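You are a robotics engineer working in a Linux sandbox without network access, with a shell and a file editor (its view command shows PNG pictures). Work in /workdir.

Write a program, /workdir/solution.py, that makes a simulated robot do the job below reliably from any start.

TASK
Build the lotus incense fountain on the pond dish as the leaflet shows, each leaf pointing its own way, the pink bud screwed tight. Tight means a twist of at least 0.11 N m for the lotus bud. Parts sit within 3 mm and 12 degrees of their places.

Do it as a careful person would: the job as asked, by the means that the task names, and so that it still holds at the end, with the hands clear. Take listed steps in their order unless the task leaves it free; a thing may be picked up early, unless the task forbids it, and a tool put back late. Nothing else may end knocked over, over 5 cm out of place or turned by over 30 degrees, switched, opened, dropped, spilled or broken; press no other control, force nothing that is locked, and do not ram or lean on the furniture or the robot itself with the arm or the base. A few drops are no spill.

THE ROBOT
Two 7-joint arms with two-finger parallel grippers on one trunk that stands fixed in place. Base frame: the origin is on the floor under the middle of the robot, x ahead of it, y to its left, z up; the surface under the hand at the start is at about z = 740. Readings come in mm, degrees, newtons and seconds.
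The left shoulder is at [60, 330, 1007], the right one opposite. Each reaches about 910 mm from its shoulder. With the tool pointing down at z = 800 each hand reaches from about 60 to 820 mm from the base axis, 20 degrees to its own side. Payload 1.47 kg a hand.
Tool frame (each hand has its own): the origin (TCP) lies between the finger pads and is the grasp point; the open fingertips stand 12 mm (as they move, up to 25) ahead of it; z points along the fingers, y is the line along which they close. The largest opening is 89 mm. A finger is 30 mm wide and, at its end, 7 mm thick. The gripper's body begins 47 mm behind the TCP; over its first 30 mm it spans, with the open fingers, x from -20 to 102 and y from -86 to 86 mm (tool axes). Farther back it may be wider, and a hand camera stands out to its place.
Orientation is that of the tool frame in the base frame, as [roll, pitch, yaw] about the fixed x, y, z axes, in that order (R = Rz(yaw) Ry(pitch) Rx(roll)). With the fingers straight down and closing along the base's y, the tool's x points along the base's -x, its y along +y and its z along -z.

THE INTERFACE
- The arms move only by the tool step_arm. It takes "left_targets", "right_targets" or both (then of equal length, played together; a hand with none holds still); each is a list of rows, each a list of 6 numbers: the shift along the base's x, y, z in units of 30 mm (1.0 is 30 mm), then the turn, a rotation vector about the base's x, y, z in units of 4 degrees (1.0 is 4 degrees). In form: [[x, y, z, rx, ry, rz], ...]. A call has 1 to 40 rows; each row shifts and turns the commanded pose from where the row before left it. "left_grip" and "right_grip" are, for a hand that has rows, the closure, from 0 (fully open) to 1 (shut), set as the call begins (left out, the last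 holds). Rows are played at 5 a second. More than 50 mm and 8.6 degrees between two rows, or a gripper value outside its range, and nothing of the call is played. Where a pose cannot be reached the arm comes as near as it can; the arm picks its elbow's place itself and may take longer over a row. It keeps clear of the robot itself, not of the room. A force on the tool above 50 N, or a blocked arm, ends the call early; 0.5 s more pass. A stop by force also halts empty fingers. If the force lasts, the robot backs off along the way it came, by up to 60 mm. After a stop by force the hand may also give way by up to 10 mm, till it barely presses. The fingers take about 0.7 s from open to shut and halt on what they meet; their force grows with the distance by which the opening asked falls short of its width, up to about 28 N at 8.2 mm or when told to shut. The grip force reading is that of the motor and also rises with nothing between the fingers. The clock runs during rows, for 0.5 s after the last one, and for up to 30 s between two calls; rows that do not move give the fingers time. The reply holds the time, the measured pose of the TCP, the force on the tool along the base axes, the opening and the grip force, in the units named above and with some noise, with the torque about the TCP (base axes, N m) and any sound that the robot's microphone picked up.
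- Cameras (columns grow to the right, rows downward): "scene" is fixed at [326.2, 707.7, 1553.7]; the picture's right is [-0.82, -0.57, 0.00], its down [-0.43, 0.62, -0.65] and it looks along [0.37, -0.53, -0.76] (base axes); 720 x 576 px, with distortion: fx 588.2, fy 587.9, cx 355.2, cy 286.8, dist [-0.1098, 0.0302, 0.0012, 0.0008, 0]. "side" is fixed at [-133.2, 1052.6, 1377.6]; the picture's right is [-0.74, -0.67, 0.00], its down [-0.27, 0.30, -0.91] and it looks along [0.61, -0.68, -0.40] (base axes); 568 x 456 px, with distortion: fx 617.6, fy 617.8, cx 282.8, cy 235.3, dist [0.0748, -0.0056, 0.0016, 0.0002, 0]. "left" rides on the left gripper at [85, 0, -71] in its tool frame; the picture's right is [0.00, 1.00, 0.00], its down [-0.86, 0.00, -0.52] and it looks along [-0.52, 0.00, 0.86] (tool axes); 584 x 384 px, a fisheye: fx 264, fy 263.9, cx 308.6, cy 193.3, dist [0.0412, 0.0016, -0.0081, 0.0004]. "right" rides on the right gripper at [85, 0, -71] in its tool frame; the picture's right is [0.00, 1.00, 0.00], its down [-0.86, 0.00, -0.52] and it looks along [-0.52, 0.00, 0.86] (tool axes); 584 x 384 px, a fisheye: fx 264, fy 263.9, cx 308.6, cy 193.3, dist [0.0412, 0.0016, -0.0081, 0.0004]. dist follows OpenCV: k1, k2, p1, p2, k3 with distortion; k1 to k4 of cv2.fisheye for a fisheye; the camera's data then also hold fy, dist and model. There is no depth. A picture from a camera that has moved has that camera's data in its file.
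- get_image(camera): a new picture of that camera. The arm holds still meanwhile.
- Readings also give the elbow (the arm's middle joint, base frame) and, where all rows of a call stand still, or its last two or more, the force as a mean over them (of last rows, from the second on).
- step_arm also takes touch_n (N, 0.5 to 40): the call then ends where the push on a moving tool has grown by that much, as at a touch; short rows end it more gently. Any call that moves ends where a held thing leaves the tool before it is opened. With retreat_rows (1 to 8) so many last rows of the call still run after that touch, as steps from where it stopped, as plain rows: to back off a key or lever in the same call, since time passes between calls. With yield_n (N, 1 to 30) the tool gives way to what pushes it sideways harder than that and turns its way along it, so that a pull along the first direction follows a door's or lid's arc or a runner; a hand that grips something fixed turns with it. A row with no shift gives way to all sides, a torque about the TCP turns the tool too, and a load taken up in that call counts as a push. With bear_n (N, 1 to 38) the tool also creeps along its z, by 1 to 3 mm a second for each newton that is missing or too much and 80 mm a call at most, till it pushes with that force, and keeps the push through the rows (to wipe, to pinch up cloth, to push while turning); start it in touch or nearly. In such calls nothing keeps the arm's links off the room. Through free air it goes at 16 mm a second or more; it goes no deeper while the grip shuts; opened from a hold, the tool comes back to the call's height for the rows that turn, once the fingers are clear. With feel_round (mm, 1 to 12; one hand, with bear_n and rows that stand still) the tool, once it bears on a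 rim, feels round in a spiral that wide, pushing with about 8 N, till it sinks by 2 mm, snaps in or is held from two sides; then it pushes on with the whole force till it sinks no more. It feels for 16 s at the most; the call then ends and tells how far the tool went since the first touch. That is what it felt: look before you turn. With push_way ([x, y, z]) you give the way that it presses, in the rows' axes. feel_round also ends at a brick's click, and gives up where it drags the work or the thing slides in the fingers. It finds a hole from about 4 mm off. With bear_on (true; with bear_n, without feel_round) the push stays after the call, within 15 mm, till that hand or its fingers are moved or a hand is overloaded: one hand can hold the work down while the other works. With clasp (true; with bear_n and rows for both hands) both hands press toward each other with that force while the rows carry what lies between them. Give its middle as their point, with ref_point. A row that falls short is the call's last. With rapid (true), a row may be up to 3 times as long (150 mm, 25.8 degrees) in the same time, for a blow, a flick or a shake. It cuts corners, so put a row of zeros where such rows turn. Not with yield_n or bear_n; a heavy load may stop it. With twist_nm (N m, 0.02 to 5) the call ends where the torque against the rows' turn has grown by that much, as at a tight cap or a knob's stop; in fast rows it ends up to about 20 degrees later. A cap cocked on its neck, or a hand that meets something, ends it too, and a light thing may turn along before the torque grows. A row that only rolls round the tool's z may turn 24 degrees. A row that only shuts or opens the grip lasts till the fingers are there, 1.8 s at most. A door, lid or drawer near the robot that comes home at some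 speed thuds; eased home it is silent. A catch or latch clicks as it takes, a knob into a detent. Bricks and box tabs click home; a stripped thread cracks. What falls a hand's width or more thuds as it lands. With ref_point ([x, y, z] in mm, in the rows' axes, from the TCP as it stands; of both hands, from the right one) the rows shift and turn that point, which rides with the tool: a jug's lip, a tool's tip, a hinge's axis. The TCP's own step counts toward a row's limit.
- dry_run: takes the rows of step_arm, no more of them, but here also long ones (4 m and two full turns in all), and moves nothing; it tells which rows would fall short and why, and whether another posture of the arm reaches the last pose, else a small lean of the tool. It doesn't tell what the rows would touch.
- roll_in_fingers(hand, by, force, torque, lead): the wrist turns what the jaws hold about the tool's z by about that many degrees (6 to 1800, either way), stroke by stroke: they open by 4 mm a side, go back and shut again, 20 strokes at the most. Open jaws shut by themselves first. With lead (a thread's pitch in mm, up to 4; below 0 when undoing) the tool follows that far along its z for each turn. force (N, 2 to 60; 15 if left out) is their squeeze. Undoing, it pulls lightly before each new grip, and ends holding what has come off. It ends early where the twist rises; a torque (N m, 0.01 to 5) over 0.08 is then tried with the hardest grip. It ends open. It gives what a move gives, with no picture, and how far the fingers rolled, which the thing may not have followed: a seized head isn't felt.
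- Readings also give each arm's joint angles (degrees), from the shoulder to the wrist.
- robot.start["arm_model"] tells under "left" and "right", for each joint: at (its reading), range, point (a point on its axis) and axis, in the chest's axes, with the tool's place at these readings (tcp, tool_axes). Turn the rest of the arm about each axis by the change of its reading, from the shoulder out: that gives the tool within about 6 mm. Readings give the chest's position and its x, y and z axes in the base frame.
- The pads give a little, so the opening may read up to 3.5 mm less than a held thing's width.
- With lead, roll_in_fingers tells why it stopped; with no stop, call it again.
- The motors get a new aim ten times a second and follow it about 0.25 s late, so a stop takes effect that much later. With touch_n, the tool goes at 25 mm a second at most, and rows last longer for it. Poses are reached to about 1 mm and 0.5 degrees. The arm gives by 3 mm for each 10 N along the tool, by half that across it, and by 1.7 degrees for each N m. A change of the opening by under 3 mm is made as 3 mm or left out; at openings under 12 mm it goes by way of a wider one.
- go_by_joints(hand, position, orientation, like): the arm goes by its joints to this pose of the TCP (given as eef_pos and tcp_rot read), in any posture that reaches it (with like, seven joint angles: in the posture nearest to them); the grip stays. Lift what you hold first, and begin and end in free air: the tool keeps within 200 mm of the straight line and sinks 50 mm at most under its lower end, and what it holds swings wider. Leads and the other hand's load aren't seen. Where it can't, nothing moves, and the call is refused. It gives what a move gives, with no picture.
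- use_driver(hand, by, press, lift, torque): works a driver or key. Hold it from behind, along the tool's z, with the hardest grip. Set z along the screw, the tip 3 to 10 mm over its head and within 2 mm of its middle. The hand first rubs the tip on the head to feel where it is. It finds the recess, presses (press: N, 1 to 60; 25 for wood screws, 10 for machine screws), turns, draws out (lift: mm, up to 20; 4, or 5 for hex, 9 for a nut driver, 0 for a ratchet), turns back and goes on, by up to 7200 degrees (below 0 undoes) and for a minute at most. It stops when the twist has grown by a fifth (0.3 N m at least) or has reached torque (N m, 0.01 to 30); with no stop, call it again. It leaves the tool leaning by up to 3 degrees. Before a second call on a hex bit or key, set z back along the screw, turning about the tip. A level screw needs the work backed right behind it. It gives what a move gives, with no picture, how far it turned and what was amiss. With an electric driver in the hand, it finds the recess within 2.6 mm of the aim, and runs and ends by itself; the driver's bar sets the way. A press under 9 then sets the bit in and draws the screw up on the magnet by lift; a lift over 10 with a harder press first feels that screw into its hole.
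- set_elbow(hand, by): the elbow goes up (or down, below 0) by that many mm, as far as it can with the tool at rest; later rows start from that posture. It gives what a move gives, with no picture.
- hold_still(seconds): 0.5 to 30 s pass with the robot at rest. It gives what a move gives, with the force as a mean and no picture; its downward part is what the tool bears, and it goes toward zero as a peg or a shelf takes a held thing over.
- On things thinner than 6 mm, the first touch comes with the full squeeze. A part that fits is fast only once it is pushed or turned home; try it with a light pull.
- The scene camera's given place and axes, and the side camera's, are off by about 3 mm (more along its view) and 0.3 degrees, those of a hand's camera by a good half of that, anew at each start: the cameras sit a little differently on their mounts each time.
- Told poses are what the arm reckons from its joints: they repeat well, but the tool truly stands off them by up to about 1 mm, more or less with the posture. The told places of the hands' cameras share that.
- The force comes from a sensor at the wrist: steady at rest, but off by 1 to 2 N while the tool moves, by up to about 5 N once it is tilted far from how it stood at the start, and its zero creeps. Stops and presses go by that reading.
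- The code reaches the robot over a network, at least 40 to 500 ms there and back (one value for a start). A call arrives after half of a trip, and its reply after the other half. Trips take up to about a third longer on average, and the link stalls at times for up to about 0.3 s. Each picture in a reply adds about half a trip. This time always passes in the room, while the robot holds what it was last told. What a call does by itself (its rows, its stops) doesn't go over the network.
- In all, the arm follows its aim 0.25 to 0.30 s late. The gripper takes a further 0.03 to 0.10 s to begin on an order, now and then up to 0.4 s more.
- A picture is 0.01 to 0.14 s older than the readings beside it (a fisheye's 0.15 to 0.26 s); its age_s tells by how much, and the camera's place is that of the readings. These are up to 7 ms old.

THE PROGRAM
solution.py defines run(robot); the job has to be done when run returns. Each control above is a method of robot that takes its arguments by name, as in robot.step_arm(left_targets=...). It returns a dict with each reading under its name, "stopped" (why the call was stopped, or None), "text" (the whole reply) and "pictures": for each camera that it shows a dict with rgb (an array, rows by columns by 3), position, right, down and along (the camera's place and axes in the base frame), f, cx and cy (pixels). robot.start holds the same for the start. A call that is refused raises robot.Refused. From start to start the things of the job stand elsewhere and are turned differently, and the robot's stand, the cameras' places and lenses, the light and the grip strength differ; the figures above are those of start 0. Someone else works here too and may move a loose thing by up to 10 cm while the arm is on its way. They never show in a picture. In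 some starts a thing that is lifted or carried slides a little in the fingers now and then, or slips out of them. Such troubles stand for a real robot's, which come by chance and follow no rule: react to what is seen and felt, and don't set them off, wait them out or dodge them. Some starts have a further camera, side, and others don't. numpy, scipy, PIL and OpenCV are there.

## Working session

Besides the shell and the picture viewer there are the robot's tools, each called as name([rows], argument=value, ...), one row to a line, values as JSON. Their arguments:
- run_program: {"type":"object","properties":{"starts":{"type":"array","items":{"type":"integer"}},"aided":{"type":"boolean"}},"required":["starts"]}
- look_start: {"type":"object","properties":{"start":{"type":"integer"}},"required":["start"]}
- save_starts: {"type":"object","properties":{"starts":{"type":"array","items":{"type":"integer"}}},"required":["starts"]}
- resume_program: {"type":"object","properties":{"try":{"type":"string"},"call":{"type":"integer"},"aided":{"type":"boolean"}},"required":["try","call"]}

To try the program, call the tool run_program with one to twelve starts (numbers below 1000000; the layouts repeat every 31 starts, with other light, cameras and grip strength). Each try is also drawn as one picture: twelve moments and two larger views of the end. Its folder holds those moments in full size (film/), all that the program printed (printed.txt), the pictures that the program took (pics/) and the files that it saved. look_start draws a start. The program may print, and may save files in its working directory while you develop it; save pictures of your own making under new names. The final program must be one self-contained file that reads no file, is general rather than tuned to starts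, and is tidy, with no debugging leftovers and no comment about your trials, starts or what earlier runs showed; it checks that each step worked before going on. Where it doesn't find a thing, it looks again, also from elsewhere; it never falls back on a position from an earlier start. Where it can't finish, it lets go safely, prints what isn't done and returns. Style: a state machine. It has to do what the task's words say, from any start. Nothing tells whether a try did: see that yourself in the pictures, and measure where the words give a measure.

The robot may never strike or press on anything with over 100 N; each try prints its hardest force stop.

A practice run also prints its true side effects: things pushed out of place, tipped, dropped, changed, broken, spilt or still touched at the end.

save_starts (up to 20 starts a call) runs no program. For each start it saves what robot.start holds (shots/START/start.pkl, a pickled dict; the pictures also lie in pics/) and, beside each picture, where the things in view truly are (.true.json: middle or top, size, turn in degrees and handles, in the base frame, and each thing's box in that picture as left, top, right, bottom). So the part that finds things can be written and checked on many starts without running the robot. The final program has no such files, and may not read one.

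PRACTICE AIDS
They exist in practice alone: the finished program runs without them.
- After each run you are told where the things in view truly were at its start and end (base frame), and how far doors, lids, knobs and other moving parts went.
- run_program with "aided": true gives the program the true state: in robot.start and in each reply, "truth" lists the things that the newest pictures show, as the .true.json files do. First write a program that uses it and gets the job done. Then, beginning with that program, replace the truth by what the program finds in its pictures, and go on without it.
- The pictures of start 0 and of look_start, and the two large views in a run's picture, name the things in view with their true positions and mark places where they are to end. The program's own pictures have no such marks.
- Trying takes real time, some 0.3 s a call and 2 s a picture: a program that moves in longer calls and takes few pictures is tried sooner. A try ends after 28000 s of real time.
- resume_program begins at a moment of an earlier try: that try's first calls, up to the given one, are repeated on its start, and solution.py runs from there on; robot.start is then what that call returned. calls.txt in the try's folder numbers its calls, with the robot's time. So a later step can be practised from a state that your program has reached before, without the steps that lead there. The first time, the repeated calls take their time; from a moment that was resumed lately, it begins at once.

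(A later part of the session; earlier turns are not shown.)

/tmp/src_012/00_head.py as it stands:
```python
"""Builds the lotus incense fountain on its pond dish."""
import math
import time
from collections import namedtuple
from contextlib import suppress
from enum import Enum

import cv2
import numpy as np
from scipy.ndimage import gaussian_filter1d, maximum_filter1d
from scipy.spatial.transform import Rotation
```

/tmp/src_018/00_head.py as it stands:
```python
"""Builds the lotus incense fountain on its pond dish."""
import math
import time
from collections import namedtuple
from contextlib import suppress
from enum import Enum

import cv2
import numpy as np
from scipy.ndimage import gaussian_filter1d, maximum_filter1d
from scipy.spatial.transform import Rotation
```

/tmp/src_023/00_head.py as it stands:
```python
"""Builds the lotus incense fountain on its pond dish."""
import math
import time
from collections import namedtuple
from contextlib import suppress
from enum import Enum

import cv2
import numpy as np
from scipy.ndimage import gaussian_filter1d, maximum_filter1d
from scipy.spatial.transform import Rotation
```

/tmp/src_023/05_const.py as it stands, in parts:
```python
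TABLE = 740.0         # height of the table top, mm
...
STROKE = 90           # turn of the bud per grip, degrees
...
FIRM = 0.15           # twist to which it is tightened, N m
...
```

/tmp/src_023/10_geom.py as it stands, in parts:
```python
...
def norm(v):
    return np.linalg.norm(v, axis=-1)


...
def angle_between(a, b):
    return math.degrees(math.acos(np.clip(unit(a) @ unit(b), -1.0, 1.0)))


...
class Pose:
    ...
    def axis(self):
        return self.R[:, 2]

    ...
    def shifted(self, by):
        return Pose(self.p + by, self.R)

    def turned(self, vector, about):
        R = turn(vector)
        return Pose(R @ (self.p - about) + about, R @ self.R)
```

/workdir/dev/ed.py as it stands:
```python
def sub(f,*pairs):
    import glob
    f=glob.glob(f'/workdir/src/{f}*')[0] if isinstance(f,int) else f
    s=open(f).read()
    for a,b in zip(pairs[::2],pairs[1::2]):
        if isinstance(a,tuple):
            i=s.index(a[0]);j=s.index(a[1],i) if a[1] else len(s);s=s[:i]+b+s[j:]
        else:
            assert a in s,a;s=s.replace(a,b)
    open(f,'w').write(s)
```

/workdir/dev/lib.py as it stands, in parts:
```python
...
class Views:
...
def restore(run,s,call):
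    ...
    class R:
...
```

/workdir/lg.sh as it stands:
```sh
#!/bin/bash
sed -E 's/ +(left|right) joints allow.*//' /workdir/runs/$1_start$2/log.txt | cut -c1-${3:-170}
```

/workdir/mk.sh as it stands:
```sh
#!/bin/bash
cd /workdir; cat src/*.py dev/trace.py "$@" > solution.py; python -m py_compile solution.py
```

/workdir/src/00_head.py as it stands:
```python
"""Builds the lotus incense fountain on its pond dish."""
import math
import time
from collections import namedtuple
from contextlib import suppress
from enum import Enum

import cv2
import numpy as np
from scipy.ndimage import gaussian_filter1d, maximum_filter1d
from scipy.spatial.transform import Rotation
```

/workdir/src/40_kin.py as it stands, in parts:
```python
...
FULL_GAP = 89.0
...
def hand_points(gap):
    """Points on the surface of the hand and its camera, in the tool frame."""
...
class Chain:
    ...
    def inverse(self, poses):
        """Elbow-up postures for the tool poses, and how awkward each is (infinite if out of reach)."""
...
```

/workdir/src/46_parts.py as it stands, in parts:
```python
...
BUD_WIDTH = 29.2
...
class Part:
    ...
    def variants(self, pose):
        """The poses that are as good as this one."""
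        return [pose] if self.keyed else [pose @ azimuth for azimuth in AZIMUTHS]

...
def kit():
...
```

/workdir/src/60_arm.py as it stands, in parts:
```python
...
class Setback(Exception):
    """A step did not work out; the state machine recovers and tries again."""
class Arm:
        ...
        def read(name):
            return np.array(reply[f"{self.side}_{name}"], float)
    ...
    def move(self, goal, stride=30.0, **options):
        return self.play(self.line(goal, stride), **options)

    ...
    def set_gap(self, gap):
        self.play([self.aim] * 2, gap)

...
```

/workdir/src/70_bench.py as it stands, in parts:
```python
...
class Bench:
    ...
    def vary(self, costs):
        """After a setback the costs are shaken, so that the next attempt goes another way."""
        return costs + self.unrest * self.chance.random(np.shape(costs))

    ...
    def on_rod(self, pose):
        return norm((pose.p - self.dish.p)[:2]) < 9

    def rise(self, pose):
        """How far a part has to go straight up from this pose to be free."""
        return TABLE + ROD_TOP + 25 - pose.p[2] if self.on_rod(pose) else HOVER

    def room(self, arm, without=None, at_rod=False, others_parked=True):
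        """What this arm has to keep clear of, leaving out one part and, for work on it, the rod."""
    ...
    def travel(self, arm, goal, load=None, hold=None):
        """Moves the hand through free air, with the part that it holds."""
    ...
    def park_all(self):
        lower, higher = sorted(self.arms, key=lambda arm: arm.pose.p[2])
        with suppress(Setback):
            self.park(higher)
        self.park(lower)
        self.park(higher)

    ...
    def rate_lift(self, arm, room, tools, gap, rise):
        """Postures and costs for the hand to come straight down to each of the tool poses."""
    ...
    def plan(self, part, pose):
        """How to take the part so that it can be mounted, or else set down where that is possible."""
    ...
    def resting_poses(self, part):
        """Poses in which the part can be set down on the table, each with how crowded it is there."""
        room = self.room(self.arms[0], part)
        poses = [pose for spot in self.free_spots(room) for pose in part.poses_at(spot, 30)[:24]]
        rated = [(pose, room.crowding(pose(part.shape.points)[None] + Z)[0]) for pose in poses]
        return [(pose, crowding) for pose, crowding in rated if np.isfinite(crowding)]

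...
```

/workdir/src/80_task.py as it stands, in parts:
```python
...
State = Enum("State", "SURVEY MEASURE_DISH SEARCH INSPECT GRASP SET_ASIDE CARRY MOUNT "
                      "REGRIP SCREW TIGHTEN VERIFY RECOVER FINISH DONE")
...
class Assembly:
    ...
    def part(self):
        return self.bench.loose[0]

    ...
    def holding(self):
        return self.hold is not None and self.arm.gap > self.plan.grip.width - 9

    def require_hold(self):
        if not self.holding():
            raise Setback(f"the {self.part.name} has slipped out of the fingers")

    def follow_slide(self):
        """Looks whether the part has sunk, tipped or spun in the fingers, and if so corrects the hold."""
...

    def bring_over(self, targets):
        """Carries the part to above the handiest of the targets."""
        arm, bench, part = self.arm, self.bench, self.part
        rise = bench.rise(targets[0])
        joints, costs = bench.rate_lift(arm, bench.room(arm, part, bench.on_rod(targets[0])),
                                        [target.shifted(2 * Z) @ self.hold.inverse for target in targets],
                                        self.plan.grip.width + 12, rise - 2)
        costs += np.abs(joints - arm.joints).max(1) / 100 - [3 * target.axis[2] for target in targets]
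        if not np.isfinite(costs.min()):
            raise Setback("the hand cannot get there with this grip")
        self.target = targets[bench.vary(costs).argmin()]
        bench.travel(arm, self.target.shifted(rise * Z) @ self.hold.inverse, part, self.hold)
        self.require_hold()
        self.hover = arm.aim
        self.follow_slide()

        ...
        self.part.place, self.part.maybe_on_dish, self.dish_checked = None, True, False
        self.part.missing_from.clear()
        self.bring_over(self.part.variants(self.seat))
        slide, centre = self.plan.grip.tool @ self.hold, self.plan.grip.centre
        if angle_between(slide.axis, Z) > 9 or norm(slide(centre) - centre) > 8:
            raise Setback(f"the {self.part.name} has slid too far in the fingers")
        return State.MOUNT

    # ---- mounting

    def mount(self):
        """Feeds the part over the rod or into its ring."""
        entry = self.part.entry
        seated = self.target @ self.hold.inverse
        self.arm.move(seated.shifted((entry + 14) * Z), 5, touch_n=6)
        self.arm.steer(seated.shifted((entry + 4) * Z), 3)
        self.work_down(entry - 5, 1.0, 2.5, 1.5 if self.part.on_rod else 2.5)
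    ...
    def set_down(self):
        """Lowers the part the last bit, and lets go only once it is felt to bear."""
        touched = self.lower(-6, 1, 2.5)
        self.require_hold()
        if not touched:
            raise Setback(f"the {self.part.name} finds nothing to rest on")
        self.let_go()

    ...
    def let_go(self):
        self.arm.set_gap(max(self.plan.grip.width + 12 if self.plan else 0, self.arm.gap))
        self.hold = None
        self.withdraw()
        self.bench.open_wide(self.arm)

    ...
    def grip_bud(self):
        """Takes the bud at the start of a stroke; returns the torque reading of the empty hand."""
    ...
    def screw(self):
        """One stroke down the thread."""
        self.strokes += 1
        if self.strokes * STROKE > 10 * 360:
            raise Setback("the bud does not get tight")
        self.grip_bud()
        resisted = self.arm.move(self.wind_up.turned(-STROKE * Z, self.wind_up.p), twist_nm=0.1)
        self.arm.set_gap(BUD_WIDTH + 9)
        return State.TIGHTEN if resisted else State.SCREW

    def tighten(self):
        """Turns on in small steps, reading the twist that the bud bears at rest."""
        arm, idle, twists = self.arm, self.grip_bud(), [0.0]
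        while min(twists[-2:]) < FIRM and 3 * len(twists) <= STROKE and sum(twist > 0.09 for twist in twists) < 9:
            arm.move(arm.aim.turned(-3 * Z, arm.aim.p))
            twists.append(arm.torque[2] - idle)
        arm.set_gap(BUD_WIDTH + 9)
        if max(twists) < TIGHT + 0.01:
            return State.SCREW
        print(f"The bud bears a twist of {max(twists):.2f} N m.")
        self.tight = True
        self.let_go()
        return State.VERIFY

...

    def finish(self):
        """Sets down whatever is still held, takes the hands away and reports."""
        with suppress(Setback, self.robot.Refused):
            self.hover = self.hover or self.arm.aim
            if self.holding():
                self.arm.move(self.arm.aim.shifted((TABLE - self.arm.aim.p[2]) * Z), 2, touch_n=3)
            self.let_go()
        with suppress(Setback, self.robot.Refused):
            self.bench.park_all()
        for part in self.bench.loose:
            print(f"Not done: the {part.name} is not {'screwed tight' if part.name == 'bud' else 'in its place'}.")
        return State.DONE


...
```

```bash
cd /workdir && ./lg.sh 024 36 185 | grep -B8 -A14 "^== TIGHTEN"; ./lg.sh 024 39 185 | grep -B4 -A8 "^== TIGHTEN"
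```

```text
   #403 t986 step l targets=2 grip=0.81 p [710.1, 69.9, 924.0] F [-0.23, 0.7, 0.14] T [-0.05, -0.01, -0.01] gap 28.3 
   #404 t990 step l targets=12 twist_nm=0.1 p [710.1, 70.2, 923.7] F [-1.1, -0.2, -0.4] T [-0.01, -0.05, 0.0] gap 28.3 
   #405 t992 step l targets=2 grip=0.57 p [710.1, 70.2, 923.7] F [-0.3, 0.09, -0.41] T [-0.02, -0.03, -0.01] gap 38.4 
== SCREW bud (after call 405, cpu 139)
   #406 t995 step l targets=12 p [710.6, 69.9, 923.2] F [-0.1, 0.5, 0.1] T [-0.06, -0.01, -0.01] gap 38.4 
   #407 t997 step l targets=2 grip=0.81 p [710.6, 70.0, 923.6] F [-0.5, 0.61, 0.41] T [-0.02, -0.02, -0.03] gap 27.9 
   #408 t1000 step l targets=12 twist_nm=0.1 p [710.4, 70.1, 923.4] F [0.0, 0.6, 0.2] T [-0.02, -0.02, -0.11] gap 27.5 q [19 41  4 67 -6 61 14] STOP in row 5 (left hand): twist
   #409 t1001 step l targets=2 grip=0.57 p [710.4, 70.2, 923.5] F [0.25, 0.37, 0.12] T [-0.04, 0.04, -0.01] gap 38.4 
== TIGHTEN bud (after call 409, cpu 139)
   #410 t1003 step l targets=5 p [710.7, 70.1, 924.3] F [-0.2, 0.2, -0.1] T [-0.02, -0.04, -0.02] gap 38.4 
   #411 t1004 step l targets=2 grip=0.81 p [710.6, 70.6, 923.9] F [-0.74, 0.81, 0.14] T [0.04, -0.01, 0.0] gap 27.9 
   #412 t1006 step l targets=1 p [710.6, 70.6, 923.9] F [0.7, 0.0, -0.1] T [-0.02, -0.01, 0.22] gap 27.9 
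   #413 t1007 step l targets=1 p [710.6, 70.6, 923.9] F [0.6, -0.4, 0.1] T [-0.01, 0.01, 0.3] gap 27.9 
   #414 t1008 step l targets=2 grip=0.57 p [710.6, 70.6, 923.9] F [0.09, 0.17, 0.11] T [-0.03, -0.02, -0.01] gap 38.0 
   #415 t1010 step l targets=2 grip=0.54 p [710.6, 70.6, 924.0] F [-0.1, 0.31, 0.13] T [-0.02, 0.0, -0.01] gap 40.7 
   #416 t1012 step l targets=5 p [710.5, 70.4, 976.2] F [-0.2, 0.0, 0.0] T [0.0, -0.03, -0.01] gap 40.7 
   #417 t1014 step l targets=2 grip=0.0 p [710.5, 70.4, 976.0] F [-0.2, 0.26, 0.14] T [-0.04, -0.02, -0.03] gap 88.8 
== VERIFY bud (after call 417, cpu 139)
   #418 t1015 go_b l p [710.6, 70.7, 989.6] F [0.0, 0.3, 0.0] T [-0.03, 0.0, -0.02] gap 88.8 q [24 44 -1 51 -5 76 37] 
   #419 t1019 go_b l p [673.3, 70.5, 1017.6] F [0.3, 0.3, 0.0] T [0.01, 0.03, -0.03] gap 88.8 q [  22   14    2  106  -48   24 -116] 
   #421 t1022 go_b l p [673.6, 71.3, 1060.0] F [0.0, 0.5, 0.0] T [-0.02, 0.0, -0.04] gap 88.8 q [  26   11   -1  103  -40   28 -124] 
   #422 t1025 go_b l p [705.0, 142.4, 996.8] F [-0.1, 0.1, -0.1] T [0.0, -0.03, -0.01] gap 88.8 q [ 16  25  -1  83   3  52 -20] 
   #423 t1028 go_b l p [710.0, 106.9, 1017.2] F [0.1, 0.0, -0.1] T [-0.02, -0.03, 0.01] gap 88.8 q [ 5 39  0 64 46 77 84] 
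   #423 t960 step l targets=13 p [609.3, 69.5, 921.2] F [0.0, 0.7, -0.2] T [-0.1, 0.01, 0.02] gap 38.0 
   #424 t962 step l targets=2 grip=0.81 p [609.8, 70.2, 921.5] F [0.38, 0.86, -0.04] T [-0.09, -0.04, 0.03] gap 28.5 
   #425 t965 step l targets=13 twist_nm=0.1 p [609.6, 70.1, 921.4] F [0.0, 0.7, -0.1] T [-0.08, 0.01, -0.08] gap 28.5 q [ 18  29   8  85  -4  66 -67] STOP in row 6 (left hand): twist
   #426 t966 step l targets=2 grip=0.57 p [609.6, 70.1, 921.4] F [-0.16, 0.67, 0.04] T [-0.07, -0.02, 0.02] gap 38.5 
== TIGHTEN bud (after call 426, cpu 155)
   #427 t968 step l targets=5 p [610.2, 70.7, 922.7] F [-0.1, 0.9, 0.0] T [-0.12, 0.0, 0.01] gap 38.5 
   #428 t969 step l targets=2 grip=0.81 p [610.0, 70.2, 921.9] F [0.31, 0.81, -0.04] T [-0.11, -0.06, 0.02] gap 28.5 
   #429 t971 step l targets=1 p [610.0, 70.2, 921.9] F [0.3, 1.0, 0.1] T [-0.1, 0.01, 0.13] gap 28.5 
   #430 t972 step l targets=1 p [610.0, 70.2, 921.9] F [-0.1, 1.1, 0.1] T [-0.11, -0.02, 0.15] gap 28.5 
   #431 t973 step l targets=1 p [610.0, 70.2, 921.9] F [-0.3, 0.7, 0.1] T [-0.08, -0.02, 0.15] gap 28.5 
   #432 t974 step l targets=1 p [609.9, 70.2, 921.9] F [-0.4, 0.6, -0.3] T [-0.08, -0.03, 0.2] gap 28.5 
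   #433 t975 step l targets=1 p [609.9, 70.1, 921.9] F [-0.1, 0.2, -0.1] T [-0.05, 0.0, 0.24] gap 28.5 
   #434 t976 step l targets=2 grip=0.57 p [609.9, 70.1, 921.9] F [-0.05, 0.67, -0.16] T [-0.09, -0.02, 0.02] gap 38.5 
```

View /workdir/runs/024_start34/film.png

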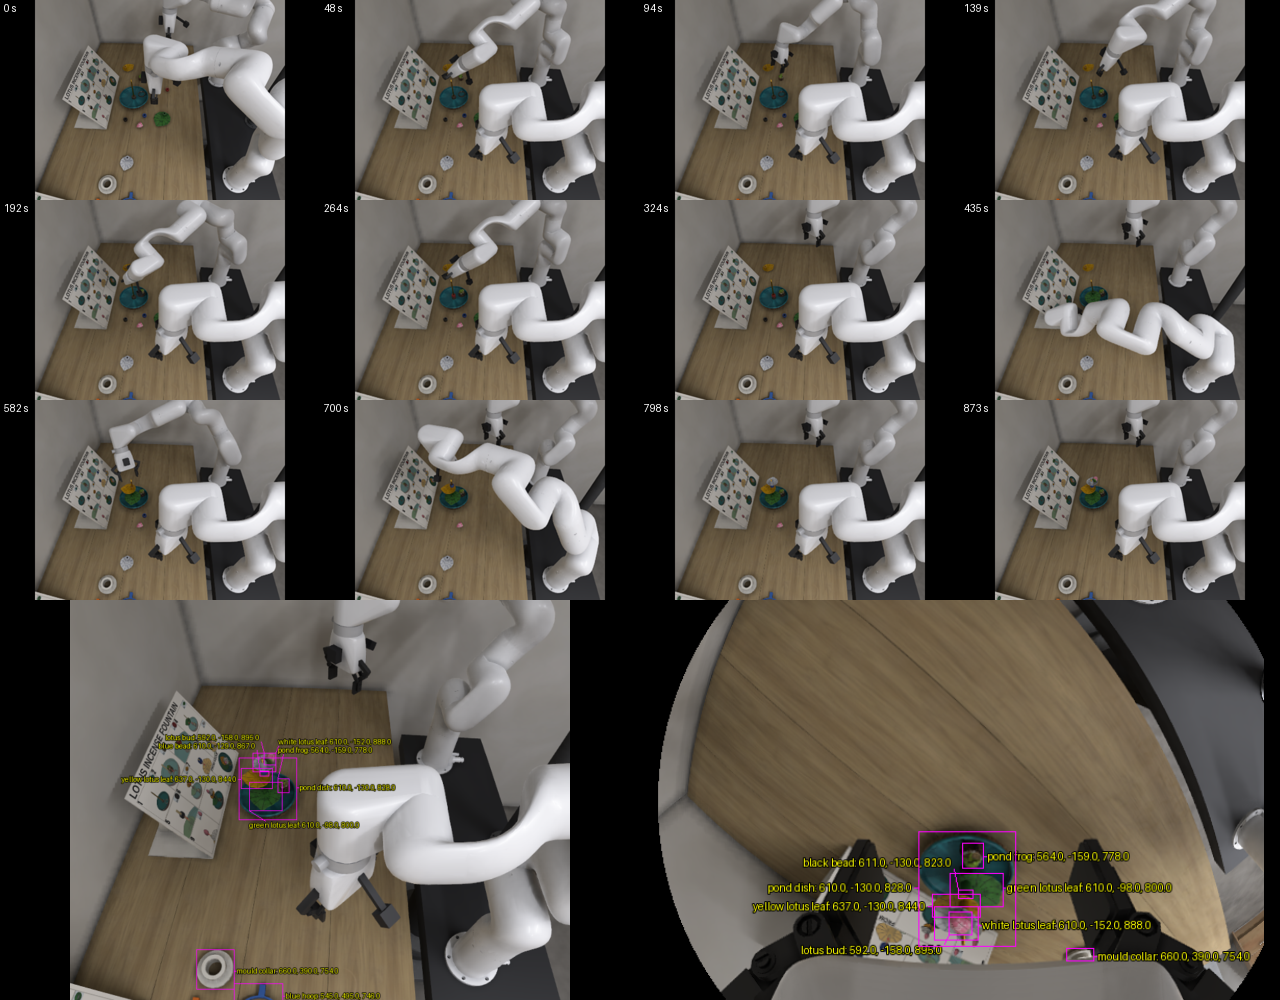

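```bash
cd /workdir && for s in 31 42 51 55 56; do echo "== $s"; ls -la runs/024_start$s | head; tail -3 runs/024_start$s/log.txt 2>/dev/null | cut -c1-200; done; df -h /workdir | tail -1; du -sh runs; free -m
```

```text
== 31
total 172
drwxr-xr-x  4 agent agent  4096 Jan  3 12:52 .
drwxr-xr-x 72 agent agent  4096 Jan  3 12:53 ..
drwxr-xr-x  2 agent agent 20480 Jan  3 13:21 .link
-rw-r--r--  1 agent agent 34601 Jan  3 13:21 log.txt
drwxr-xr-x  2 agent agent 12288 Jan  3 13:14 pics
-rw-r--r--  1 agent agent   246 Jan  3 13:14 printed.txt
-rw-r--r--  1 agent agent 88551 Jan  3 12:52 solution.py
  recognise [101] bud sup 0.81 [549.22 447.58 754.35] yaw 179.9 tilt 90.0
  plan 2.38 left lean 78 29.2 None
== GRASP bud (after call 288, cpu 150)
== 42
total 172
drwxr-xr-x  4 agent agent  4096 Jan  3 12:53 .
drwxr-xr-x 72 agent agent  4096 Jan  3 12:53 ..
drwxr-xr-x  2 agent agent 20480 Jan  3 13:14 .link
-rw-r--r--  1 agent agent 34887 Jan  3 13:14 log.txt
drwxr-xr-x  2 agent agent 12288 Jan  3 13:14 pics
-rw-r--r--  1 agent agent   184 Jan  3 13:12 printed.txt
-rw-r--r--  1 agent agent 88551 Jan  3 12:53 solution.py
   #283 t636 step r targets=2 grip=0.0 p [707.3, 15.1, 980.7] F [-0.23, 0.32, -0.02] T [0.02, -0.04, -0.05] gap 88.3 
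== VERIFY white leaf (after call 283, cpu 102)
   #284 t641 go_b r p [673.0, 19.5, 982.4] F [0.0, 0.5, 0.2] T [0.03, 0.01, -0.04] gap 88.3 q [  30   25    3   95  -54   30 -105] 
== 51
total 144
drwxr-xr-x  4 agent agent  4096 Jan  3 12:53 .
drwxr-xr-x 72 agent agent  4096 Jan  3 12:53 ..
drwxr-xr-x  2 agent agent 12288 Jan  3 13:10 .link
-rw-r--r--  1 agent agent 22411 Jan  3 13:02 log.txt
drwxr-xr-x  2 agent agent  4096 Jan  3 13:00 pics
-rw-r--r--  1 agent agent   140 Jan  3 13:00 printed.txt
-rw-r--r--  1 agent agent 88551 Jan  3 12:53 solution.py
   #189 t415 go_b l p [390.5, 319.8, 1049.8] F [0.2, -0.3, 0.2] T [0.06, 0.04, 0.0] gap 88.4 q [  0 -29   1 130   0  78 135] 
== INSPECT black bead (after call 193, cpu 64)
   #194 t427 go_b r p [476.6, -29.2, 836.1] F [0.3, 0.5, 0.1] T [-0.06, 0.04, 0.0] gap 88.8 q [  35   11    1  130  -31   24 -115] 
== 55
total 168
drwxr-xr-x  4 agent agent  4096 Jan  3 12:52 .
drwxr-xr-x 72 agent agent  4096 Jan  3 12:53 ..
drwxr-xr-x  2 agent agent 20480 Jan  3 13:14 .link
-rw-r--r--  1 agent agent 35568 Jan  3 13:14 log.txt
drwxr-xr-x  2 agent agent  4096 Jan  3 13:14 pics
-rw-r--r--  1 agent agent   216 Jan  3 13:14 printed.txt
-rw-r--r--  1 agent agent 88551 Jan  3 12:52 solution.py
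== SEARCH white leaf (after call 288, cpu 107)
   #289 t660 go_b l p [610.5, 79.1, 990.2] F [0.0, 0.3, 0.2] T [-0.08, -0.01, -0.02] gap 88.9 q [ 33  41   0  55 -20  97 -57] 
   #290 t665 go_b l p [390.6, 319.9, 1050.2] F [0.0, -0.1, -0.1] T [0.02, 0.01, -0.03] gap 88.9 q [  0 -29   1 130   0  78 136] 
== 56
total 144
drwxr-xr-x  4 agent agent  4096 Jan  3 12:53 .
drwxr-xr-x 72 agent agent  4096 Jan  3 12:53 ..
drwxr-xr-x  2 agent agent 12288 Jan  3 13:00 .link
-rw-r--r--  1 agent agent 21230 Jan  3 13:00 log.txt
drwxr-xr-x  2 agent agent  4096 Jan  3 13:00 pics
-rw-r--r--  1 agent agent   120 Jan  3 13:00 printed.txt
-rw-r--r--  1 agent agent 88551 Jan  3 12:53 solution.py
  fit verify [69, 70] x [-0.04  0.21  0.79  0.1 ] sup 1.00 [609.85  69.71 741.06] yaw 0.4 tilt 0.0
== SEARCH black bead (after call 187, cpu 60)
   #188 t407 go_b l p [389.7, 320.4, 1050.2] F [0.2, 0.0, 0.1] T [-0.01, 0.05, 0.03] gap 88.8 q [  0 -29   0 130   0  78 136] 
/dev/vda        252G  8.2G   73G  11% /
6.7G	runs
               total        used        free      shared  buff/cache   available
Mem:            3984         365        3515          13         337        3619
Swap:              0           0           0
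```

```bash
cd /workdir && cat > dev/t34.py <<'E'
exec(open('/workdir/dev/lib.py').read())
A=restore('024',34,331);b=A.bench;part=A.part;arm=A.arm
print(A.plan.grip, A.hold.p)
rated=b.resting_poses(part);print(len(rated),sorted({(tuple(np.int_(p(part.middle)[:2])),c) for p,c in rated}))
for name,hold in(('seen',A.hold),('nominal',A.plan.grip.tool.inverse)):
  for up in(0,1):
    T=[t for p,c in rated for t in part.variants(p) if (t.axis[2]>.5)==up]
    tools=[t.shifted(2*Z)@hold.inverse for t in T]
    sh=hand_points(A.plan.grip.width+12)
    lev=[t for t in tools if abs(t.R[2,1])<.12]
    print(name,up,len(T),len(lev),sorted({(round(t(sh)[:,2].min()-TABLE,1),round(angle_between(t.axis,-Z))) for t in lev})[-3:])
    j,c=b.rate_lift(arm,b.room(arm,part),tools,A.plan.grip.width+12,68);print('  ',np.isfinite(c).sum(),c.min())
E
python dev/t34.py
```

```text
Grip(tool=<__main__.Pose object at 0x7fb67c470a10>, centre=array([ 0. ,  0. , 11.5]), width=29.2, mounts=True, cost=0.5) [-5.79  0.01 28.74]
52 [((np.int64(377), np.int64(-177)), np.float64(0.0)), ((np.int64(395), np.int64(-67)), np.float64(0.0)), ((np.int64(412), np.int64(42)), np.float64(0.0)), ((np.int64(505), np.int64(197)), np.float64(0.0))]
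seen 0 1728 96 [(np.float64(-129.7), 131), (np.float64(-1.0), 49)]
   0 inf
seen 1 144 144 [(np.float64(1.0), 41)]
   0 inf
nominal 0 1728 96 [(np.float64(-145.6), 140), (np.float64(6.8), 40)]
   37 0.0
nominal 1 144 144 [(np.float64(-2.1), 50)]
   0 inf
```

```bash
cd /workdir && cat > dev/t_rod.py <<'E'
exec(open('/workdir/dev/lib.py').read())
for p in kit():
    if not p.on_rod: continue
    for g in p.grips:
        if not g.mounts: continue
        out=[]
        for tip in range(-30,31,5):
            h=g.tool.inverse;h=h.turned(Y*tip,h(g.centre))
            P=h.inverse(hand_points(g.width+30));P=P[P[:,2]<p.entry+5]
            out.append(int(norm(P[:,:2]).min()) if len(P) else 99)
        print(p.name,round(angle_between(g.tool.axis,-Z)*-np.sign(g.tool.R[2,0])),out)
E
python dev/t_rod.py; ./lg.sh 024 51 185 | awk '/^== INSPECT red/{p=1} /^== VERIFY red/{p=0} p' | grep -v "step . targets=[12] p" | head -70
```

```text
red bead 38 [0, 2, 0, 1, 2, 5, 13, 22, 27, 27, 27, 27, 27]
red bead 45 [0, 3, 5, 8, 17, 27, 27, 27, 27, 27, 27, 27, 27]
green leaf 38 [1, 3, 1, 0, 1, 8, 15, 21, 25, 25, 25, 25, 25]
black bead 38 [0, 6, 0, 1, 2, 8, 15, 22, 27, 27, 27, 27, 27]
black bead 45 [0, 3, 9, 16, 22, 27, 27, 27, 27, 27, 27, 27, 27]
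yellow leaf 38 [1, 7, 13, 7, 13, 19, 25, 25, 25, 25, 25, 25, 25]
blue bead 38 [27, 27, 27, 27, 27, 27, 27, 27, 27, 27, 27, 27, 27]
blue bead 0 [27, 27, 27, 27, 27, 27, 27, 27, 27, 27, 27, 27, 27]
blue bead 45 [27, 27, 27, 27, 27, 27, 27, 27, 27, 27, 27, 27, 27]
white leaf 38 [25, 25, 25, 25, 25, 25, 25, 25, 25, 25, 25, 25, 25]
white leaf 18 [25, 25, 25, 25, 25, 25, 25, 25, 25, 25, 25, 25, 25]
white leaf 0 [25, 25, 25, 25, 25, 25, 25, 25, 25, 25, 25, 25, 25]
white leaf -30 [25, 25, 25, 25, 25, 25, 25, 25, 25, 25, 25, 25, 25]
bud 0 [29, 29, 29, 29, 29, 29, 29, 29, 29, 29, 29, 29, 29]
bud 30 [29, 29, 29, 29, 29, 29, 29, 29, 29, 29, 29, 29, 29]
bud 38 [29, 29, 29, 29, 29, 29, 29, 29, 29, 29, 29, 29, 29]
bud 50 [29, 29, 29, 29, 29, 29, 29, 29, 29, 29, 29, 29, 29]
bud 65 [29, 29, 29, 29, 29, 29, 29, 29, 29, 29, 29, 29, 29]
bud 78 [29, 29, 29, 29, 29, 29, 29, 29, 29, 29, 29, 29, 29]
bud 90 [29, 29, 29, 29, 29, 29, 29, 29, 29, 29, 29, 29, 20]
bud -50 [29, 29, 29, 29, 29, 29, 29, 29, 29, 29, 29, 29, 29]
bud -65 [29, 29, 29, 29, 29, 29, 29, 29, 29, 29, 29, 29, 29]
bud -78 [29, 29, 29, 29, 29, 29, 29, 29, 29, 29, 29, 29, 29]
bud -90 [29, 29, 29, 29, 29, 29, 29, 29, 29, 29, 29, 29, 29]
== INSPECT red bead (after call 70, cpu 31)
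   #71 t164 go_b r p [378.4, -165.7, 835.8] F [-0.7, 0.7, 0.1] T [-0.09, -0.12, 0.04] gap 88.8 q [ 20   3   0 135  13  58  26] 
  recognise [34] red bead sup 0.89 [ 393.12 -169.03  739.72] yaw 0.2 tilt 0.0
  plan 2.46 right lean 38 24.5 None
== GRASP red bead (after call 72, cpu 32)
   #73 t167 step r targets=2 grip=0.52 p [378.4, -165.7, 835.7] F [-0.85, 0.46, -0.09] T [-0.1, -0.12, 0.05] gap 42.8 
   #74 t169 go_b r p [396.5, -173.9, 841.2] F [-2.2, 1.2, 0.0] T [-0.14, -0.27, -0.08] gap 42.8 q [ 12   8  -4 132  35  66  35] 
  fit follow_part [35] x [0.19 0.8  0.32 0.12] sup 0.95 [ 393.2 -168.2  739.9] yaw -0.6 tilt 0.0
  fit follow_part [34, 35] x [ 0.87 -0.09  1.16  0.11] sup 0.95 [ 393.88 -169.1   740.74] yaw -0.6 tilt 0.0
   #76 t173 step r targets=14 touch_n=6 p [398.0, -172.8, 772.5] F [-2.1, 1.6, 0.0] T [-0.18, -0.26, -0.05] gap 42.8 
  fit follow_part [36] x [ 0.6  -0.75  0.27 -0.04] sup 0.92 [ 394.48 -169.84  741.01] yaw -0.6 tilt 0.0
  fit follow_part [34, 35, 36] x [ 0.04 -0.07  0.07  0.08] sup 0.92 [ 393.92 -169.16  740.81] yaw -0.5 tilt 0.0
   #78 t176 step r targets=2 grip=0.86 p [397.8, -173.0, 772.9] F [-2.1, 1.44, 0.35] T [-0.12, -0.24, -0.07] gap 24.0 
   #79 t177 step r targets=6 p [397.7, -173.5, 842.4] F [-2.3, 1.2, -0.4] T [-0.11, -0.26, -0.09] gap 23.6 
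== CARRY red bead (after call 79, cpu 32)
   #80 t179 go_b r p [397.9, -173.7, 989.7] F [-2.0, 1.5, -0.2] T [-0.16, -0.24, -0.05] gap 23.6 q [  6  -4   0 121  30  87  47] 
   #81 t181 go_b r p [612.8, -84.6, 974.0] F [-2.2, 1.6, 0.1] T [-0.2, -0.27, -0.1] gap 23.6 q [ 9 36  2 70 34 88 65] 
  fit fit_from [37] x [-0.14  4.73 10.01 -0.01] sup 0.83 [610.51 -81.32 937.19] yaw -9.3 tilt 9.9
  fit fit_from [37] x [-0.2  0.  -0.  -0. ] sup 0.21 [609.82 -80.02 941.8 ] yaw -9.7 tilt 0.3
  SLIDE [ 0.01  0.   -4.73] [ 0.   10.01  0.  ]
  SETBACK the red bead has slid too far in the fingers
== RECOVER red bead (after call 82, cpu 33)
== SET_ASIDE red bead (after call 83, cpu 33)
   #84 t185 go_b r p [495.0, -231.9, 990.2] F [-2.7, 1.8, -0.2] T [-0.17, -0.29, -0.12] gap 23.6 q [ -4  19   0  94  32 102  41] 
   #85 t187 go_b r p [494.1, -233.0, 845.2] F [-2.6, 1.8, -0.1] T [-0.17, -0.28, -0.09] gap 23.6 q [ -3  29   0 103  32  85  31] 
  fit fit_from [38] x [0.19 0.04 0.27 0.08] sup 0.88 [ 487.48 -225.03  809.95] yaw -0.1 tilt 0.2
  fit fit_from [38] x [0.19 0.   0.   0.  ] sup 0.88 [ 487.45 -225.    809.99] yaw -0.1 tilt 0.0
   #87 t192 step r targets=13 touch_n=6 p [494.4, -232.8, 783.8] F [-2.5, 1.8, -0.2] T [-0.17, -0.26, -0.08] gap 23.6 
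   #88 t194 step r targets=15 touch_n=2.5 p [494.3, -232.8, 775.9] F [-2.8, 1.5, 0.1] T [-0.13, -0.28, -0.12] gap 23.6 q [ -3  37   0 103  33  78  27] STOP in row 10 (right hand): touch
  lower to -6.0 stopped at 0.4
   #89 t196 step r targets=2 grip=0.59 p [494.3, -232.8, 775.9] F [-2.65, 1.63, -0.05] T [-0.12, -0.28, -0.12] gap 36.0 
   #90 t198 step r targets=6 p [494.2, -233.5, 845.7] F [-2.9, 1.8, -0.3] T [-0.15, -0.29, -0.12] gap 36.0 
   #91 t199 step r targets=2 grip=0.0 p [494.2, -233.4, 845.6] F [-2.62, 1.71, -0.23] T [-0.14, -0.24, -0.08] gap 88.4 
== MEASURE_DISH red bead (after call 91, cpu 33)
   #92 t202 go_b r p [389.9, -320.3, 1050.0] F [0.1, 0.1, 0.0] T [0.0, 0.0, 0.03] gap 88.4 q [  0 -29   1 130   0  78 135] 
  fit measure_dish [39, 40, 41, 42] x [ 0.48 -0.49  0.03 -0.  ] sup 0.45 [610.61 -80.43 740.09] yaw 0.2 tilt 0.0
  fit measure_dish [39, 40, 41, 42] x [-0.03 -0.    0.02 -0.  ] sup 0.45 [610.58 -80.44 740.12] yaw 0.2 tilt 0.0
  fit measure_dish [39, 40, 41, 42] x [ 0.02  0.03  0.02 -0.  ] sup 0.45 [610.59 -80.41 740.14] yaw 0.2 tilt 0.0
   #97 t212 go_b r p [591.1, -114.4, 923.2] F [-0.1, 0.3, 0.0] T [-0.03, -0.01, 0.01] gap 88.4 q [ 18  12   0 113  20  40 124] 
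   #99 t215 go_b r p [660.8, -110.0, 890.5] F [0.2, 0.1, 0.1] T [-0.01, 0.04, 0.02] gap 88.4 q [19 37  0 77  0 65 50] 
  fit measure_dish [43, 44] x [-0.32  0.5  -0.02 -0.  ] sup 0.88 [610.27 -79.91 740.12] yaw 0.2 tilt 0.0
   #101 t221 go_b r p [610.0, -90.2, 939.7] F [-1.1, 1.0, 0.2] T [-0.14, -0.16, -0.06] gap 88.4 q [15 21  0 97 29 57 90] 
   #103 t224 go_b r p [610.6, -90.1, 1059.5] F [-1.2, 0.8, 0.1] T [-0.1, -0.16, -0.06] gap 88.4 q [15 17  0 83 25 73 98] 
   #104 t229 go_b r p [604.2, -78.2, 976.7] F [0.7, 0.1, 0.4] T [0.0, 0.12, 0.0] gap 88.4 q [ 29   9   2 116 -60  36 -88] 
   #106 t232 go_b r p [604.1, -78.0, 976.4] F [0.8, 0.5, 0.9] T [-0.03, 0.17, -0.06] gap 88.4 q [ 29   9   2 116 -60  36 -88] 
   #107 t234 go_b r p [577.4, -85.2, 944.9] F [0.0, 0.2, 0.5] T [-0.04, 0.02, 0.01] gap 88.4 q [ 24   8   0 117   0  34   1] 
   #108 t237 go_b r p [606.6, -85.5, 978.6] F [-1.4, 1.6, 0.4] T [-0.19, -0.15, -0.19] gap 88.4 q [ 20   7  -1 118  60  32  91] 
  fit measure_dish [45, 46, 47] x [-0.4  -0.06 -0.16  0.  ] sup 0.95 [609.91 -80.05 740.11] yaw 0.4 tilt 0.0
   #110 t240 go_b r p [390.0, -320.0, 1050.0] F [-0.2, 0.4, -0.3] T [-0.05, -0.04, 0.03] gap 88.4 q [  0 -29   1 130   0  78 135] 
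   #111 t243 go_b l p [612.1, -73.4, 978.5] F [0.5, 0.2, 0.3] T [0.03, 0.06, -0.03] gap 88.8 q [22 37  1 72 47 69 81] 
   #113 t249 go_b l p [604.5, -78.1, 1060.7] F [0.1, 0.1, 0.2] T [0.0, 0.02, 0.01] gap 88.8 q [  35   14    4  100  -40   28 -125] 
   #114 t250 go_b l p [603.8, -78.0, 978.5] F [0.5, -0.1, 0.3] T [0.03, 0.09, 0.01] gap 88.8 q [  38   19    0  105  -53   20 -111] 
   #116 t257 go_b l p [608.0, -70.9, 990.2] F [0.2, 0.6, -0.1] T [-0.06, 0.04, -0.01] gap 88.8 q [ 32  27  -1  83  21  52 125] 
   #117 t258 go_b l p [608.3, -70.8, 940.1] F [0.3, 0.4, 0.0] T [-0.02, 0.06, -0.04] gap 88.8 q [ 32  29   0  87  23  46 122] 
  fit measure_dish [48, 49, 50] x [ 0.07  1.13 -0.43  0.  ] sup 0.89 [610.38 -78.86 739.83] yaw 0.4 tilt 0.0
== SEARCH red bead (after call 118, cpu 45)
   #119 t261 go_b l p [390.4, 320.5, 1050.5] F [0.0, 0.2, 0.0] T [-0.02, 0.01, 0.0] gap 88.8 q [  0 -29   1 130   0  78 136] 
== INSPECT red bead (after call 123, cpu 50)
   #124 t270 go_b r p [489.5, -229.4, 802.9] F [-0.5, -0.1, 0.1] T [0.01, -0.09, 0.03] gap 88.4 q [ 13  10   0 134   0  35 118] 
  recognise [55] red bead sup 0.90 [ 490.18 -225.41  739.8 ] yaw 1.6 tilt 0.0
  plan 1.94 right lean 38 24.5 None
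== GRASP red bead (after call 125, cpu 52)
   #126 t273 step r targets=2 grip=0.52 p [489.4, -229.4, 803.1] F [-0.07, 0.1, 0.21] T [0.01, 0.01, 0.03] gap 42.0 
   #127 t276 go_b r p [491.9, -230.4, 841.2] F [-2.1, 1.5, 0.1] T [-0.17, -0.26, -0.12] gap 42.0 q [ -3  17   1 120  37  65  42] 
  fit follow_part [56] x [-0.84 -0.59  0.25  0.01] sup 0.92 [ 489.36 -225.95  739.97] yaw 1.7 tilt 0.0
  fit follow_part [55, 56] x [-0.47 -0.94  0.93 -0.06] sup 0.86 [ 489.73 -226.3   740.65] yaw 1.6 tilt 0.0
   #129 t280 step r targets=14 touch_n=6 p [492.2, -231.8, 772.6] F [-2.0, 1.6, 0.0] T [-0.19, -0.25, -0.1] gap 42.0 
  fit follow_part [57] x [ 0.54 -1.41  0.57 -0.19] sup 0.81 [ 490.27 -227.7   741.22] yaw 1.4 tilt 0.0
  fit follow_part [55, 56, 57] x [ 0.05 -0.25  0.29 -0.51] sup 0.85 [ 489.78 -226.55  740.94] yaw 1.1 tilt 0.0
   #131 t282 step r targets=2 grip=0.86 p [492.1, -231.9, 772.7] F [-1.99, 1.53, 0.05] T [-0.19, -0.26, -0.11] gap 24.8 
```

```bash
cd /workdir && python - <<'E'
import sys;sys.path.insert(0,'dev')
from ed import sub
sub(80,("    def bring_over(self, targets):","    # ---- mounting"),'''    def rate_targets(self, targets):
        """How awkward it is to bring the part, as it is held, down to each of the targets."""
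        arm, bench = self.arm, self.bench
        joints, costs = bench.rate_lift(arm, bench.room(arm, self.part, bench.on_rod(targets[0])),
                                        [target.shifted(2 * Z) @ self.hold.inverse for target in targets],
                                        self.plan.grip.width + 12, bench.rise(targets[0]) - 2)
        return costs + np.abs(joints - arm.joints).max(1) / 100 - [3 * target.axis[2] for target in targets]

    def bring_over(self, targets):
        """Carries the part to above the handiest of the targets."""
        bench, costs = self.bench, self.rate_targets(targets)
        if not np.isfinite(costs.min()):
            raise Setback("the hand cannot get there with this grip")
        self.target = targets[bench.vary(costs).argmin()]
        above = self.target.shifted(bench.rise(self.target) * Z)
        bench.travel(self.arm, above @ self.hold.inverse, self.part, self.hold)
        self.hover = self.arm.aim
        self.require_hold()

    def set_aside(self):
        """Puts the part down on the table, to take it anew; if it cannot be held level there, it is let settle."""
        part = self.part
        rated = [(self.plan.stopover, 0)] if self.plan.stopover else self.bench.resting_poses(part)
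        least = min((crowding for _, crowding in rated), default=0)
        choices = [[pose for pose, crowding in rated if crowding < least + more] for more in (1, np.inf)]
        for poses, self.hold in product(choices + [[self.pose]], (self.hold, self.plan.grip.tool.inverse)):
            targets = [target for pose in poses for target in part.variants(pose)]
            if targets and np.isfinite(self.rate_targets(targets).min()):
                break
        self.bring_over(targets)
        self.arm.move(self.target.shifted(12 * Z) @ self.hold.inverse, 5, touch_n=6)
        self.set_down()
        part.place, part.maybe_on_dish = np.r_[self.target(part.middle)[:2], TABLE], False
        part.missing_from.clear()
        return State.INSPECT if self.dish_checked else State.MEASURE_DISH

    def carry(self):
        """Brings the part over its place; if it has tipped in the fingers, the hand takes a pose that rights it."""
        part, grip = self.part, self.plan.grip
        part.place, part.maybe_on_dish, self.dish_checked = None, True, False
        part.missing_from.clear()
        for _ in range(3):
            hold = self.hold
            self.bring_over(part.variants(self.seat))
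            self.follow_slide()
            hand = self.hold.inverse(hand_points(FULL_GAP / 2))
            meets_rod = part.on_rod and ((norm(hand[:, :2]) < 8) & (hand[:, 2] < part.entry + 5)).any()
            if meets_rod or norm((grip.tool @ self.hold)(grip.centre) - grip.centre) > 8:
                break
            if angle_between(hold.axis, self.hold.axis) < 6:
                return State.MOUNT
        raise Setback(f"the {part.name} has slid too far in the fingers")

''',
("    def tighten(self):","        arm.set_gap(BUD_WIDTH + 9)\n        if max"),'''    def tighten(self):
        """Turns on in small steps, till the twist that the bud bears at rest is read as firm twice, or plainly."""
        arm, idle, twists = self.arm, self.grip_bud(), [0.0]
        for _ in range(STROKE // 2):
            arm.move(arm.aim.turned(-2 * Z, arm.aim.p))
            twists.append(arm.torque[2] - idle)
            if min(twists[-2:]) > FIRM or twists[-1] > FIRM + 0.05 or sum(twist > 0.09 for twist in twists) > 12:
                break
''',
("    def finish(self):","        with suppress(Setback, self.robot.Refused):\n            self.bench.park_all()"),'''    def finish(self):
        """Puts whatever is still held back where it was taken, takes the hands away and reports."""
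        arm = self.arm
        with suppress(Setback, self.robot.Refused):
            if self.holding():
                arm.move(arm.aim.shifted(max(TABLE + 260 - arm.aim.p[2], 0) * Z), 12)
                arm.move(arm.aim.shifted((self.pose.p - arm.aim(self.hold.p)) * (1, 1, 0)), 5, touch_n=6)
                self.hover = arm.aim
                arm.move(arm.aim.shifted((TABLE - arm.aim.p[2]) * Z), 2, touch_n=3)
            self.hover = self.hover or arm.aim
            self.let_go()
''')
sub(0 if 0 else '/workdir/src/00_head.py',"from enum import Enum\n","from enum import Enum\nfrom itertools import product\n")
E
cat > dev/x4.py <<'E'

RESUME=('/workdir/runs/024_start34',327)
E
./mk.sh dev/x4.py; sed -n 325,330p runs/024_start34/calls.txt
```

```text
325 826.2 s get_image
326 828.4 s step_arm
327 830.7 s step_arm
328 835.3 s go_by_joints
329 837.5 s go_by_joints
330 838.5 s get_image
```

```bash
cd /workdir && python - <<'E'
import sys;sys.path.insert(0,'dev')
from ed import sub
sub(80,("    def rate_targets(self, targets):","        self.arm.move(self.target.shifted(12 * Z)"),'''    def rate_targets(self, targets, hold):
        """How awkward it is to bring the part, held in this way, down to each of the targets."""
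        arm, bench = self.arm, self.bench
        joints, costs = bench.rate_lift(arm, bench.room(arm, self.part, bench.on_rod(targets[0])),
                                        [target.shifted(2 * Z) @ hold.inverse for target in targets],
                                        self.plan.grip.width + 12, bench.rise(targets[0]) - 2)
        return costs + np.abs(joints - arm.joints).max(1) / 100 - [3 * target.axis[2] for target in targets]

    def bring_over(self, targets):
        """Carries the part to above the handiest of the targets."""
        bench, costs = self.bench, self.rate_targets(targets, self.hold)
        if not np.isfinite(costs.min()):
            raise Setback("the hand cannot get there with this grip")
        self.target = targets[bench.vary(costs).argmin()]
        above = self.target.shifted(bench.rise(self.target) * Z)
        bench.travel(self.arm, above @ self.hold.inverse, self.part, self.hold)
        self.hover = self.arm.aim
        self.require_hold()

    def way_down(self):
        """The roomiest targets on the table, and the hold to go by: if need be, a tipped part settles by itself."""
        rated = [(self.plan.stopover, 0)] if self.plan.stopover else self.bench.resting_poses(self.part)
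        least = min((crowding for _, crowding in rated), default=0)
        choices = [[pose for pose, crowding in rated if crowding < least + more] for more in (1, np.inf)]
        for poses, hold in product(choices + [[self.pose]], (self.hold, self.plan.grip.tool.inverse)):
            targets = [target for pose in poses for target in self.part.variants(pose)]
            if targets and np.isfinite(self.rate_targets(targets, hold).min()):
                return targets, hold
        raise Setback(f"there is no room to put the {self.part.name} down")

    def set_aside(self):
        """Puts the part down on the table, to take it anew."""
        part = self.part
        targets, self.hold = self.way_down()
        self.bring_over(targets)
''')
E
./mk.sh dev/x4.py
```

```text
(no output)
```

resume_program(try="024_start34", call=327)

```text
start 34: the program ran to its end; ended at 1146 s after 140 calls; force stops 0; side effects: none; picture: runs/025_start34/film.png
truly, at the start (base frame, mm): pond frog middle [588.0, -309.0, 762.0], turned -35.0 degrees; red bead middle [404.0, -216.0, 748.0], turned -67.0 degrees; green lotus leaf middle [430.0, 14.0, 753.0], turned 62.0 degrees; black bead middle [637.0, 30.0, 748.0], turned -90.0 degrees; yellow lotus leaf middle [695.0, -424.0, 753.0], turned -136.0 degrees; blue bead middle [530.0, -4.0, 748.0], turned 23.0 degrees; white lotus leaf middle [589.0, 283.0, 753.0], turned 81.0 degrees; lotus bud middle [550.0, 66.0, 754.0], turned -141.0 degrees; pond dish middle [610.0, -130.0, 828.0], turned -90.0 degrees; leaflet middle [835.0, -110.0, 873.0], turned -89.0 degrees
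truly, at the end (base frame, mm): pond frog middle [564.0, -159.0, 778.0], turned -91.0 degrees; red bead middle [610.0, -129.0, 778.0], turned 117.0 degrees; green lotus leaf middle [610.0, -98.0, 800.0], turned 90.0 degrees; black bead middle [610.0, -129.0, 822.0], turned -67.0 degrees; yellow lotus leaf middle [637.0, -130.0, 844.0], turned -1.0 degrees; blue bead middle [610.0, -129.0, 866.0], turned 48.0 degrees; white lotus leaf middle [609.0, -152.0, 888.0], turned -91.0 degrees; lotus bud middle [610.0, -130.0, 921.0], turned 28.0 degrees; blue hoop middle [545.0, 495.0, 746.0], turned -90.0 degrees; mould collar middle [660.0, 390.0, 754.0], turned -90.0 degrees; pond dish middle [610.0, -130.0, 828.0], turned -90.0 degrees
The bud bears a twist of 0.17 N m.
The bud is in its place.
```

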